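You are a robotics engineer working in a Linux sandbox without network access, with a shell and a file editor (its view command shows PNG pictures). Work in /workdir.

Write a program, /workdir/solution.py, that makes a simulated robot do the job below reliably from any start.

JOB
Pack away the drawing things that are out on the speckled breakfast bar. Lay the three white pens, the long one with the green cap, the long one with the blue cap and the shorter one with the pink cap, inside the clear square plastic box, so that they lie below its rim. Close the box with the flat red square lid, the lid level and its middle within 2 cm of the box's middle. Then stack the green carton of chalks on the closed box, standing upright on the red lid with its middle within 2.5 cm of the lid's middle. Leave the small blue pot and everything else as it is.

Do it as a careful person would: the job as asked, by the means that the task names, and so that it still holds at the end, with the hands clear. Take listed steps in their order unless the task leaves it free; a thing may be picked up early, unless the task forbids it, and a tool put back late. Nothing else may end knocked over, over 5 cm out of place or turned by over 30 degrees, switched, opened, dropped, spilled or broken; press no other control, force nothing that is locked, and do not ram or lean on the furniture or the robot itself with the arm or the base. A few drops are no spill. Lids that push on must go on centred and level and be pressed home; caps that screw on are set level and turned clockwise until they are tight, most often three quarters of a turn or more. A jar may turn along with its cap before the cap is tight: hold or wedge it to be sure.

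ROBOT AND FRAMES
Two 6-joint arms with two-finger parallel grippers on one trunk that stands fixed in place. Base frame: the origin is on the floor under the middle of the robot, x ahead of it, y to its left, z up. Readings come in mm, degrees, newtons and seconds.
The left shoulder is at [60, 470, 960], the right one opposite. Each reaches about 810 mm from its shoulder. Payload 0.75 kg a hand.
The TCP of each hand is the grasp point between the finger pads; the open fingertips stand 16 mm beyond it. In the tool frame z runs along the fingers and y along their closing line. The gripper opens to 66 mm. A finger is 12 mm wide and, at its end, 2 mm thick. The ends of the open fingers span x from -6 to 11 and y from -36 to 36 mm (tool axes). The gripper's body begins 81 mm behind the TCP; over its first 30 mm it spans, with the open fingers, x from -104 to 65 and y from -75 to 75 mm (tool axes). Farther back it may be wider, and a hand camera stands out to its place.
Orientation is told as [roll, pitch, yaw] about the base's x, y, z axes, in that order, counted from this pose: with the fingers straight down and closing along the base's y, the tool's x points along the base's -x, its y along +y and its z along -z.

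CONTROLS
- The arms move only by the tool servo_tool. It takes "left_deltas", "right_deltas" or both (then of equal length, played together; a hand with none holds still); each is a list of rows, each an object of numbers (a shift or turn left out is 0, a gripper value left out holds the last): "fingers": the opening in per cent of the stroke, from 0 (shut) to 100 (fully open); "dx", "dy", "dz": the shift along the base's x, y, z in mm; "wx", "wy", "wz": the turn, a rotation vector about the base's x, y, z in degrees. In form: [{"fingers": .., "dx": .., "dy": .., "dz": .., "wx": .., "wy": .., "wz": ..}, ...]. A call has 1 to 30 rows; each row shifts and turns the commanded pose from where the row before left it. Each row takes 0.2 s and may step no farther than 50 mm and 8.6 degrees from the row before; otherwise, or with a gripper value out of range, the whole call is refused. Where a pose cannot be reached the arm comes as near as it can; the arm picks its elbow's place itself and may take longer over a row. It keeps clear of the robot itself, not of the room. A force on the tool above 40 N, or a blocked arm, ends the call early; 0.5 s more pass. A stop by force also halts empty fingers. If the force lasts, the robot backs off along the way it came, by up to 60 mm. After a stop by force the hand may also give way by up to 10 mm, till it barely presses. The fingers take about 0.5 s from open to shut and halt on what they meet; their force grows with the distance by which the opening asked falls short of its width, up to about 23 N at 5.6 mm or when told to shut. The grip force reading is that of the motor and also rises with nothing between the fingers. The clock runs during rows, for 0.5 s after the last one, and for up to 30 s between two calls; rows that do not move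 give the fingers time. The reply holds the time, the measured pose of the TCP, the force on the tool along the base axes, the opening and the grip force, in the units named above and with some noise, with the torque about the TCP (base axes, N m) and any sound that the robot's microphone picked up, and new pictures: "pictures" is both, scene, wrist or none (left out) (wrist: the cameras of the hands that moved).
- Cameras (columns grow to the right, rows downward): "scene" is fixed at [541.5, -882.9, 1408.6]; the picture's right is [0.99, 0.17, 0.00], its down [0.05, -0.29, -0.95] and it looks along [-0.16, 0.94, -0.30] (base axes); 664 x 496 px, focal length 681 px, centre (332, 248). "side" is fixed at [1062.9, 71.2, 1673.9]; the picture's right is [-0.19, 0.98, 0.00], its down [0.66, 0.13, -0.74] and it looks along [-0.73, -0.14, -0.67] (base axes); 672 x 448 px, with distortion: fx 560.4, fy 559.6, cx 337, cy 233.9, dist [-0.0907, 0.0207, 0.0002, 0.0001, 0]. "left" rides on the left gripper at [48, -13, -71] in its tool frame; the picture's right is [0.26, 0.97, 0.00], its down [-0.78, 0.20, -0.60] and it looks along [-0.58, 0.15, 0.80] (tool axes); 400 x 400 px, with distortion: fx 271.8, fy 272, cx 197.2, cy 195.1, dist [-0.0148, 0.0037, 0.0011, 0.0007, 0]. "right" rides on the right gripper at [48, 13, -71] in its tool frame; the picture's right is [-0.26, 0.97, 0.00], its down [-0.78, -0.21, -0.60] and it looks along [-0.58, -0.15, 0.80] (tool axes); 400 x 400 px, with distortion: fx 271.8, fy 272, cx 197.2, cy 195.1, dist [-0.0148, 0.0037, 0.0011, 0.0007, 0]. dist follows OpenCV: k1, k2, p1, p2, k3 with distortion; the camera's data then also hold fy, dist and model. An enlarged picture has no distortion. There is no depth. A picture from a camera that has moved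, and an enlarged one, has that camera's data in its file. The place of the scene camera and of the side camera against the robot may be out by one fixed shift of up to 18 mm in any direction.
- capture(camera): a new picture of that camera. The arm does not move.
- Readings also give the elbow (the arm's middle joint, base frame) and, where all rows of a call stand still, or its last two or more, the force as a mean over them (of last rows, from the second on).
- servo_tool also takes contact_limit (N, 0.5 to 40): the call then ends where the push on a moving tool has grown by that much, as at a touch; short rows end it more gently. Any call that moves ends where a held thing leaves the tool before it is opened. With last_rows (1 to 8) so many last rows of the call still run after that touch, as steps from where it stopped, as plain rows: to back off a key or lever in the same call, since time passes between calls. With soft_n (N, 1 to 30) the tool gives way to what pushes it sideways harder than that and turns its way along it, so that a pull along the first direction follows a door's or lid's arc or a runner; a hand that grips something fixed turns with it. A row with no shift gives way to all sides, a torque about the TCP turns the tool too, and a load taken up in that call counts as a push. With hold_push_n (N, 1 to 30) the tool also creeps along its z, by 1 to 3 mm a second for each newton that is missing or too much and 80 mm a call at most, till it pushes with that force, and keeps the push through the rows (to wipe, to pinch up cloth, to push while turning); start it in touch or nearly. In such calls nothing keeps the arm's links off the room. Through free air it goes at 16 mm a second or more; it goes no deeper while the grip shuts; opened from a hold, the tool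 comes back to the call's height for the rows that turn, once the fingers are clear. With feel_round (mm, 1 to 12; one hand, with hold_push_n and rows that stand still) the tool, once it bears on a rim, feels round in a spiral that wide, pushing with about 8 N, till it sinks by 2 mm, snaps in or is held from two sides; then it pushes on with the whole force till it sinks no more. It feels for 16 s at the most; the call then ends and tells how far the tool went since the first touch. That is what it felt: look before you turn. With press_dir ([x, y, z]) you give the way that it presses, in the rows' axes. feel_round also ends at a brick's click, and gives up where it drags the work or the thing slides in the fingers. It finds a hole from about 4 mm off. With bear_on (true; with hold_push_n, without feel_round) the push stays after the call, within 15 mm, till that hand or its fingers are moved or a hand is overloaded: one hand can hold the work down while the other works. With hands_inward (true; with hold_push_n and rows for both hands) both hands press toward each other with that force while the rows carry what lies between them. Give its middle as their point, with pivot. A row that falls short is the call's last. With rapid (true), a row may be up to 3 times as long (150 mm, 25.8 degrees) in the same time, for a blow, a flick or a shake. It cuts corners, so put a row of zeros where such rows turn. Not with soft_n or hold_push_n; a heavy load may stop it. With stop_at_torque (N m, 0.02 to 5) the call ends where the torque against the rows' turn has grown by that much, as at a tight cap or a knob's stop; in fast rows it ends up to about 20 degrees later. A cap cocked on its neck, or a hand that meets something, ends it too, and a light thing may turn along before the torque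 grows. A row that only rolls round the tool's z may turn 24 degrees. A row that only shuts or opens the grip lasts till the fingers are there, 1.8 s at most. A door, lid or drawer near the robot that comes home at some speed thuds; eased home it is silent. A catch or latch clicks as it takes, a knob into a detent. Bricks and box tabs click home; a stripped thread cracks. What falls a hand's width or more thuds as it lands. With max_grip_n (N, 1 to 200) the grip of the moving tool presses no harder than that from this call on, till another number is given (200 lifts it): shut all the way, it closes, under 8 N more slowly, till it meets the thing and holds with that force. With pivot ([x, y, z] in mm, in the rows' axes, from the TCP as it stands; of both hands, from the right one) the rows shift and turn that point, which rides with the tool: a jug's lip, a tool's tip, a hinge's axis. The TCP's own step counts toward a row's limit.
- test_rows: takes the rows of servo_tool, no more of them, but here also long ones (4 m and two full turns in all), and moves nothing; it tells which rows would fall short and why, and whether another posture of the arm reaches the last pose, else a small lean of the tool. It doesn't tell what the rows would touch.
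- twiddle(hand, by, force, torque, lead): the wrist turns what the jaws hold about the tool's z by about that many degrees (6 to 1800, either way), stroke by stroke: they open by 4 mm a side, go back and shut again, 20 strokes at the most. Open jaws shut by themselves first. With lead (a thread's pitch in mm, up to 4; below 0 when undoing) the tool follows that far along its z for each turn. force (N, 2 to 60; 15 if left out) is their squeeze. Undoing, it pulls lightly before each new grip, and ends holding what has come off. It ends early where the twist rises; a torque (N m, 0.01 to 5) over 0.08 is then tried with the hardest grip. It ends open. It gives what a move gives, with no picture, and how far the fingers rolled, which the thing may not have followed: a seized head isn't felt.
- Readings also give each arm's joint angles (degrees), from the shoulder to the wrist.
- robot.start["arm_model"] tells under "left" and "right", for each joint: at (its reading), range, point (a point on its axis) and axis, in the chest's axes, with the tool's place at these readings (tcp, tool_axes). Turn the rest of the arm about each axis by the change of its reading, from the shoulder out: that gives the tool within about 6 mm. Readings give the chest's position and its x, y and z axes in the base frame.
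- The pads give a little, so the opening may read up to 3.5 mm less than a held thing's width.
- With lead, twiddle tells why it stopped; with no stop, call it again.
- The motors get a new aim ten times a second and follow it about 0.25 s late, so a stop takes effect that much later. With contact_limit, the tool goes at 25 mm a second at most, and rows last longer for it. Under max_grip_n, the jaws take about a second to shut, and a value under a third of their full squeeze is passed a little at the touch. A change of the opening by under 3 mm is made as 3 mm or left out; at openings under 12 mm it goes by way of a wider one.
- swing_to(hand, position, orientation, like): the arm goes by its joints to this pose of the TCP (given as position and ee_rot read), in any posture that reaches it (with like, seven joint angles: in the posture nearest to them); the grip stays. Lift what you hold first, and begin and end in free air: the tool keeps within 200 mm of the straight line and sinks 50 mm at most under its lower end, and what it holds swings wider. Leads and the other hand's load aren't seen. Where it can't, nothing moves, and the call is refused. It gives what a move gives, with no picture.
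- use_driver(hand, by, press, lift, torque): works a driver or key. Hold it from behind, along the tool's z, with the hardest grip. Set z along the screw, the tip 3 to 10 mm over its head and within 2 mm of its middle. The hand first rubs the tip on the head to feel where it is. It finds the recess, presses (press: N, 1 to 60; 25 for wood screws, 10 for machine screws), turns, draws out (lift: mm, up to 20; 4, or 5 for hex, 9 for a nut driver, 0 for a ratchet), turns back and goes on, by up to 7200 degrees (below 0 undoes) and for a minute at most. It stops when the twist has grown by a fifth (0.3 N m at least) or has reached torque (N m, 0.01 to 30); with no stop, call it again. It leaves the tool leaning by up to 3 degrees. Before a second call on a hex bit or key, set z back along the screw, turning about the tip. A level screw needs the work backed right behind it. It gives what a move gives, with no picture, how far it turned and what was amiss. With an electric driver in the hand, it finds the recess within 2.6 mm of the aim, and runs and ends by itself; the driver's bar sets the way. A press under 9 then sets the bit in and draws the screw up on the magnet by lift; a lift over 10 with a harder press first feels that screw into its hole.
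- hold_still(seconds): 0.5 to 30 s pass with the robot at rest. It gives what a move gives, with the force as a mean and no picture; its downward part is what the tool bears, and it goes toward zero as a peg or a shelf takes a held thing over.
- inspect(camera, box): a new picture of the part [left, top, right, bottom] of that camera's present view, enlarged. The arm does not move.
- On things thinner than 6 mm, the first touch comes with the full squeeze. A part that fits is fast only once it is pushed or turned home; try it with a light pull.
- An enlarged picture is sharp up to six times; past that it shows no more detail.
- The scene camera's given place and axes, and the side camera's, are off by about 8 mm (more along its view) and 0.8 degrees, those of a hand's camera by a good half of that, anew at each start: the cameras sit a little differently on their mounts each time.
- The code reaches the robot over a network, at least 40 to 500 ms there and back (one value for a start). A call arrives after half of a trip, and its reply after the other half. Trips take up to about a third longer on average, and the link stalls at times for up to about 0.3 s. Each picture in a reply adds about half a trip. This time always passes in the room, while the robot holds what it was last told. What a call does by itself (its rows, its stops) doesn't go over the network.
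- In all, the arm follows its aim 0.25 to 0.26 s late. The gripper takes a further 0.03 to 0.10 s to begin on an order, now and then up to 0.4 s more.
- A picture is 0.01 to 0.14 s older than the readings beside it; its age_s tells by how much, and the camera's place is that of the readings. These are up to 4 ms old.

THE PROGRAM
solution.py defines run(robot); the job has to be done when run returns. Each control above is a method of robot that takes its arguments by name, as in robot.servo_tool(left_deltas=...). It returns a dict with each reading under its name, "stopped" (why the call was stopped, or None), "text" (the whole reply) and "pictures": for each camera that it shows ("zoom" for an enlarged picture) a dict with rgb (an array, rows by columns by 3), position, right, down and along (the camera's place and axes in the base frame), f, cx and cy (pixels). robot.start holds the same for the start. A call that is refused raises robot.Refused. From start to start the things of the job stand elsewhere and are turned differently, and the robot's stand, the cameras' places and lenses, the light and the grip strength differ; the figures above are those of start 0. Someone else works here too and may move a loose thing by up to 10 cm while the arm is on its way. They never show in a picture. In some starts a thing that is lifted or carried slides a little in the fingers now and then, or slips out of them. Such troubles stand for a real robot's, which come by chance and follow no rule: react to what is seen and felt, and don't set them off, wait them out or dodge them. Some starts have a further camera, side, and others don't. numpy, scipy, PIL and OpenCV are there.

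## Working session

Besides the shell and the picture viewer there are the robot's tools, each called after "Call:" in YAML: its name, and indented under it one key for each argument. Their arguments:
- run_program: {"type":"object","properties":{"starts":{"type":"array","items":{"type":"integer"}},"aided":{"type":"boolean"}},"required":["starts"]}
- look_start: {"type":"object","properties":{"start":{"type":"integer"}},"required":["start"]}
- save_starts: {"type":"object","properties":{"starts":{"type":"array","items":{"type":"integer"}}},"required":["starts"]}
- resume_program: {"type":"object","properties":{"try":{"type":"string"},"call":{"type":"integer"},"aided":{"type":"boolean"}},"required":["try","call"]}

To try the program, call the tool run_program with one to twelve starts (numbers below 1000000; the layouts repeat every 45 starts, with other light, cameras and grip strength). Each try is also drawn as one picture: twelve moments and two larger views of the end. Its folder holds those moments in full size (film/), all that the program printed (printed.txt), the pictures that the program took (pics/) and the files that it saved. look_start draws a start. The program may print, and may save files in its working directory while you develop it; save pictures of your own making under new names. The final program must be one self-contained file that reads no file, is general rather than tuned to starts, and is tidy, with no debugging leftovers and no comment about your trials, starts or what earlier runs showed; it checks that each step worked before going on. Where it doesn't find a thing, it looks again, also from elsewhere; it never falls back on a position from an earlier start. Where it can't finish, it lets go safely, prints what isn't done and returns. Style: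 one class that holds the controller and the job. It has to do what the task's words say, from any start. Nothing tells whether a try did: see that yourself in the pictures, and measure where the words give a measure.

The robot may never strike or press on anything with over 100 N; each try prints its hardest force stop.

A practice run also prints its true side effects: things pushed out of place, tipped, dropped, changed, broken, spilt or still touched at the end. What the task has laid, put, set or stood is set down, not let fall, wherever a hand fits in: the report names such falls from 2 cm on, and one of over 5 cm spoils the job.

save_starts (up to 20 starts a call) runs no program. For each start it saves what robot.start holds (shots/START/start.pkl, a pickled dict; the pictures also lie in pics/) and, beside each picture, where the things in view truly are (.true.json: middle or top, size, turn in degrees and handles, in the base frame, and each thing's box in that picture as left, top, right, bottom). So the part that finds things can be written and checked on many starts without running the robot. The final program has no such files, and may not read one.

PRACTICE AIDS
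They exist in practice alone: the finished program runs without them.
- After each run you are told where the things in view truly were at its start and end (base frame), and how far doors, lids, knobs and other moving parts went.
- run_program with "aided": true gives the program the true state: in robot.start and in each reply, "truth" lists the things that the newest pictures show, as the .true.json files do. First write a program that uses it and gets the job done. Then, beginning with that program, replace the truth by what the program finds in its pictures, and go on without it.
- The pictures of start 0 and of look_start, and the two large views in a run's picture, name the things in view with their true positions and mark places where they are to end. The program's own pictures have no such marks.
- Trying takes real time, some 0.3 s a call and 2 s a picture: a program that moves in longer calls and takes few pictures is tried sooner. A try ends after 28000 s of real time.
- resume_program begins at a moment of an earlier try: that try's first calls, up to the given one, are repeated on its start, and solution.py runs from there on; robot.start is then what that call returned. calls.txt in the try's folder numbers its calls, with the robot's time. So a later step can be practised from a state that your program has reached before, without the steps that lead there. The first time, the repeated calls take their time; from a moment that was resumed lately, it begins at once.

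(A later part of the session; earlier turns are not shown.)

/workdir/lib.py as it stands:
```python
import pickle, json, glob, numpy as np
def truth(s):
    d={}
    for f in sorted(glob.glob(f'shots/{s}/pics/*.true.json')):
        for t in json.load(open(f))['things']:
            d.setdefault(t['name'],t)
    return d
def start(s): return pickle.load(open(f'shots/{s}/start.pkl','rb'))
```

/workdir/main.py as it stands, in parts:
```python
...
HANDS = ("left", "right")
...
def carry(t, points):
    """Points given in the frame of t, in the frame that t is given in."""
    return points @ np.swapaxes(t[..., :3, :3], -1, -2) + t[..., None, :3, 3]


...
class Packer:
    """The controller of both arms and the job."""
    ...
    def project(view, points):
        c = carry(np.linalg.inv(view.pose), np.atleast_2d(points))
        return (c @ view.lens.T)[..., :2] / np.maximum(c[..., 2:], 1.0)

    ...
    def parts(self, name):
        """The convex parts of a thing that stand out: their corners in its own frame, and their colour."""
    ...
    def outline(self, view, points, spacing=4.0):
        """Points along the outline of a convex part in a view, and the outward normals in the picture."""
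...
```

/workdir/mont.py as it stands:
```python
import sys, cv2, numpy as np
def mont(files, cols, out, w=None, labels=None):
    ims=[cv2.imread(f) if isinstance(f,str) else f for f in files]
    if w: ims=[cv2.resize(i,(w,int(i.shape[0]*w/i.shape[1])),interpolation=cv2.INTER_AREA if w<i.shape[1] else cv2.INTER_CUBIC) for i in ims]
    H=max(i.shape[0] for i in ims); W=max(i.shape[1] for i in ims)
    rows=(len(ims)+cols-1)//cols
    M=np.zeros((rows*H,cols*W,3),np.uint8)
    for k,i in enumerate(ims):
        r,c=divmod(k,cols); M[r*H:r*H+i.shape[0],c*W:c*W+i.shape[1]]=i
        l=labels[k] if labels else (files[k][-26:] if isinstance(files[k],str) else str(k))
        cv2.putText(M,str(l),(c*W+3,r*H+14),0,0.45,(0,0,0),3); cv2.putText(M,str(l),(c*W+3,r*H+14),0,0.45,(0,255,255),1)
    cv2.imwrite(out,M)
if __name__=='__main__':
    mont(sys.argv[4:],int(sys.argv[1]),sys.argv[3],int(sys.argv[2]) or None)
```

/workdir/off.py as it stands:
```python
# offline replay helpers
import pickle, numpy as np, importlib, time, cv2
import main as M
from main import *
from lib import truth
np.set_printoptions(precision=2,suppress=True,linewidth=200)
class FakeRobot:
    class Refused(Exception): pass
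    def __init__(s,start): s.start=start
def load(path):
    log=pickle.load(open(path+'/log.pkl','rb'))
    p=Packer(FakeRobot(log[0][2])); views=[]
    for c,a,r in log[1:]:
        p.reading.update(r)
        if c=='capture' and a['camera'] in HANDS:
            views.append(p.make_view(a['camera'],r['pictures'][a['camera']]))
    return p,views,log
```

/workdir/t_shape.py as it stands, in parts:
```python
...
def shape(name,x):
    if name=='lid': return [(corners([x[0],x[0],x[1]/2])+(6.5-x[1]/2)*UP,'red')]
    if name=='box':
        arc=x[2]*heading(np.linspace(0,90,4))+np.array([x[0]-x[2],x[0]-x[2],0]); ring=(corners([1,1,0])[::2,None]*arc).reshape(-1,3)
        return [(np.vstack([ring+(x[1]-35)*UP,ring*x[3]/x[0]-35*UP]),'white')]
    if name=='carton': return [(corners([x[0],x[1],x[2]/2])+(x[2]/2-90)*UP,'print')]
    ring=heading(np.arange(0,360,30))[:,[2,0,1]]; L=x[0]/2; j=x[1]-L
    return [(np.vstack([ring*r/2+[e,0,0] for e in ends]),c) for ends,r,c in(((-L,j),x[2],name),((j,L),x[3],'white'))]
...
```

View /workdir/runs/009_start0/film.png

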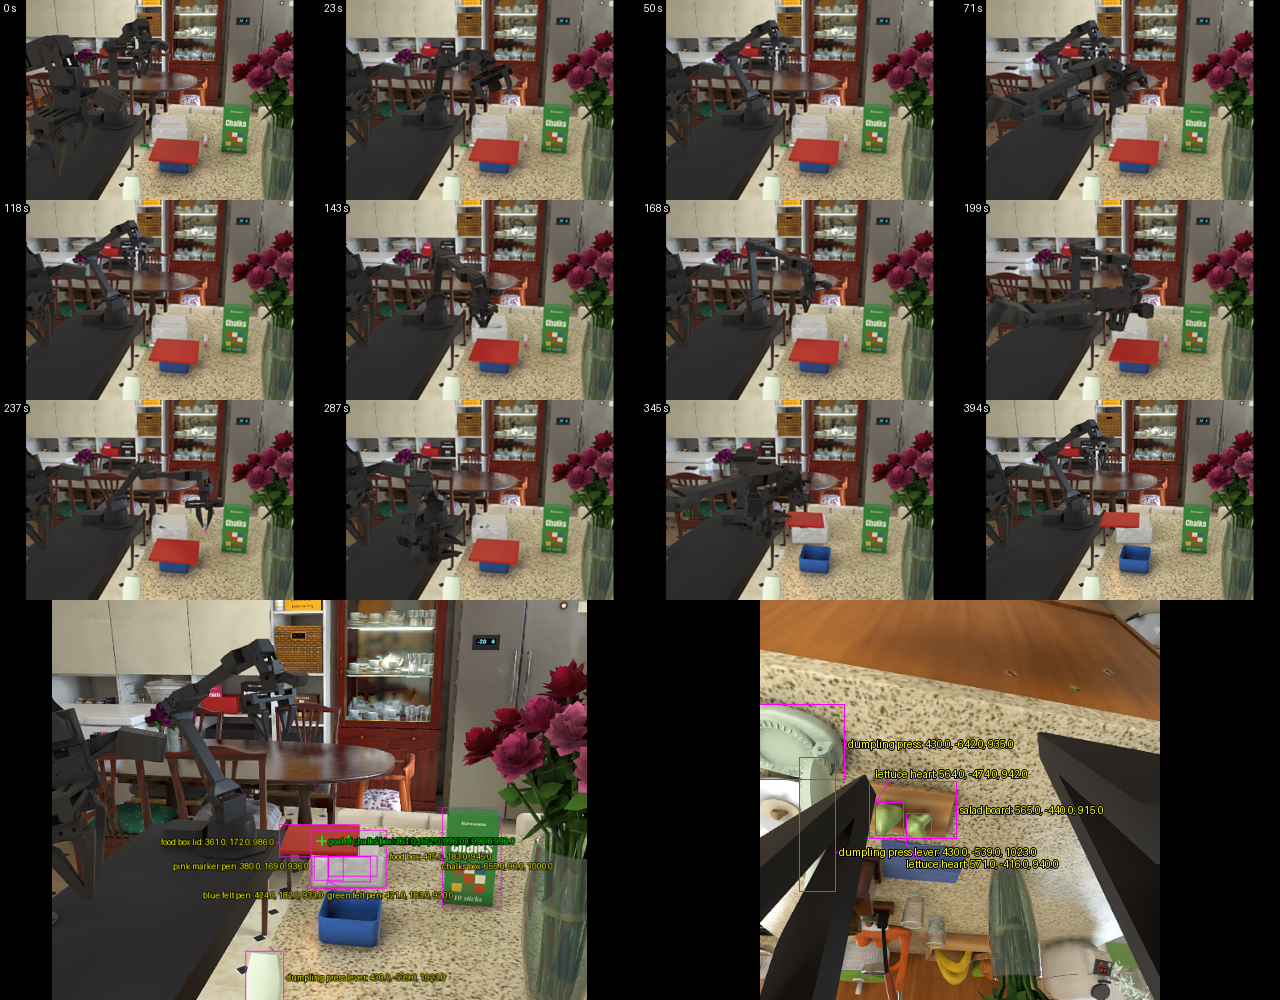

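```bash
cd /workdir; cat > sv.py <<'E'
# usage: sv.py run view_numbers...   montage of views with the believed things drawn in
import sys, pickle, numpy as np, cv2, main as M
from main import *
from off import FakeRobot
from mont import mont
np.set_printoptions(precision=2,suppress=True,linewidth=200)
def state(run):
    st,views=pickle.load(open(run+'/state.pkl','rb')); log=pickle.load(open(run+'/log.pkl','rb'))
    p=Packer(FakeRobot(log[0][2])); p.__dict__.update({k:v for k,v in st.items()}); p.held=dict.fromkeys(HANDS)
    return p,views,log
def draw(p,v,things,k=2):
    im=cv2.resize(v.rgb,None,fx=k,fy=k,interpolation=cv2.INTER_CUBIC)
    for n,t in things.items():
        if n=='pot': continue
        for part,c in p.parts(n):
            pts,_=p.outline(v,carry(t,part))
            for u in p.project(v,pts):
                if np.abs(u).max()<2000: cv2.circle(im,tuple(np.int32((u+0.5)*k)),1,(255,255,0),-1)
    return im
if __name__=='__main__':
    p,views,log=state(sys.argv[1]); ids=list(map(int,sys.argv[2:]))
    ims=[draw(p,views[i][1],views[i][2]) for i in ids]
    for im,i in zip(ims,ids): cv2.putText(im,str(i),(8,30),0,1,(0,255,255),2)
    c=min(len(ims),3 if len(ims)>4 else 2); ims+=[np.zeros_like(ims[0])]*(-len(ims)%c)
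    out=np.vstack([np.hstack(ims[i:i+c]) for i in range(0,len(ims),c)]); f=min(1,1500/out.shape[1])
    cv2.imwrite('v/sv.png',cv2.resize(out,None,fx=f,fy=f,interpolation=cv2.INTER_AREA)[...,::-1])
E
python3 sv.py runs/009_start0 19 22 27 29 31 38
```

```text
(no output)
```

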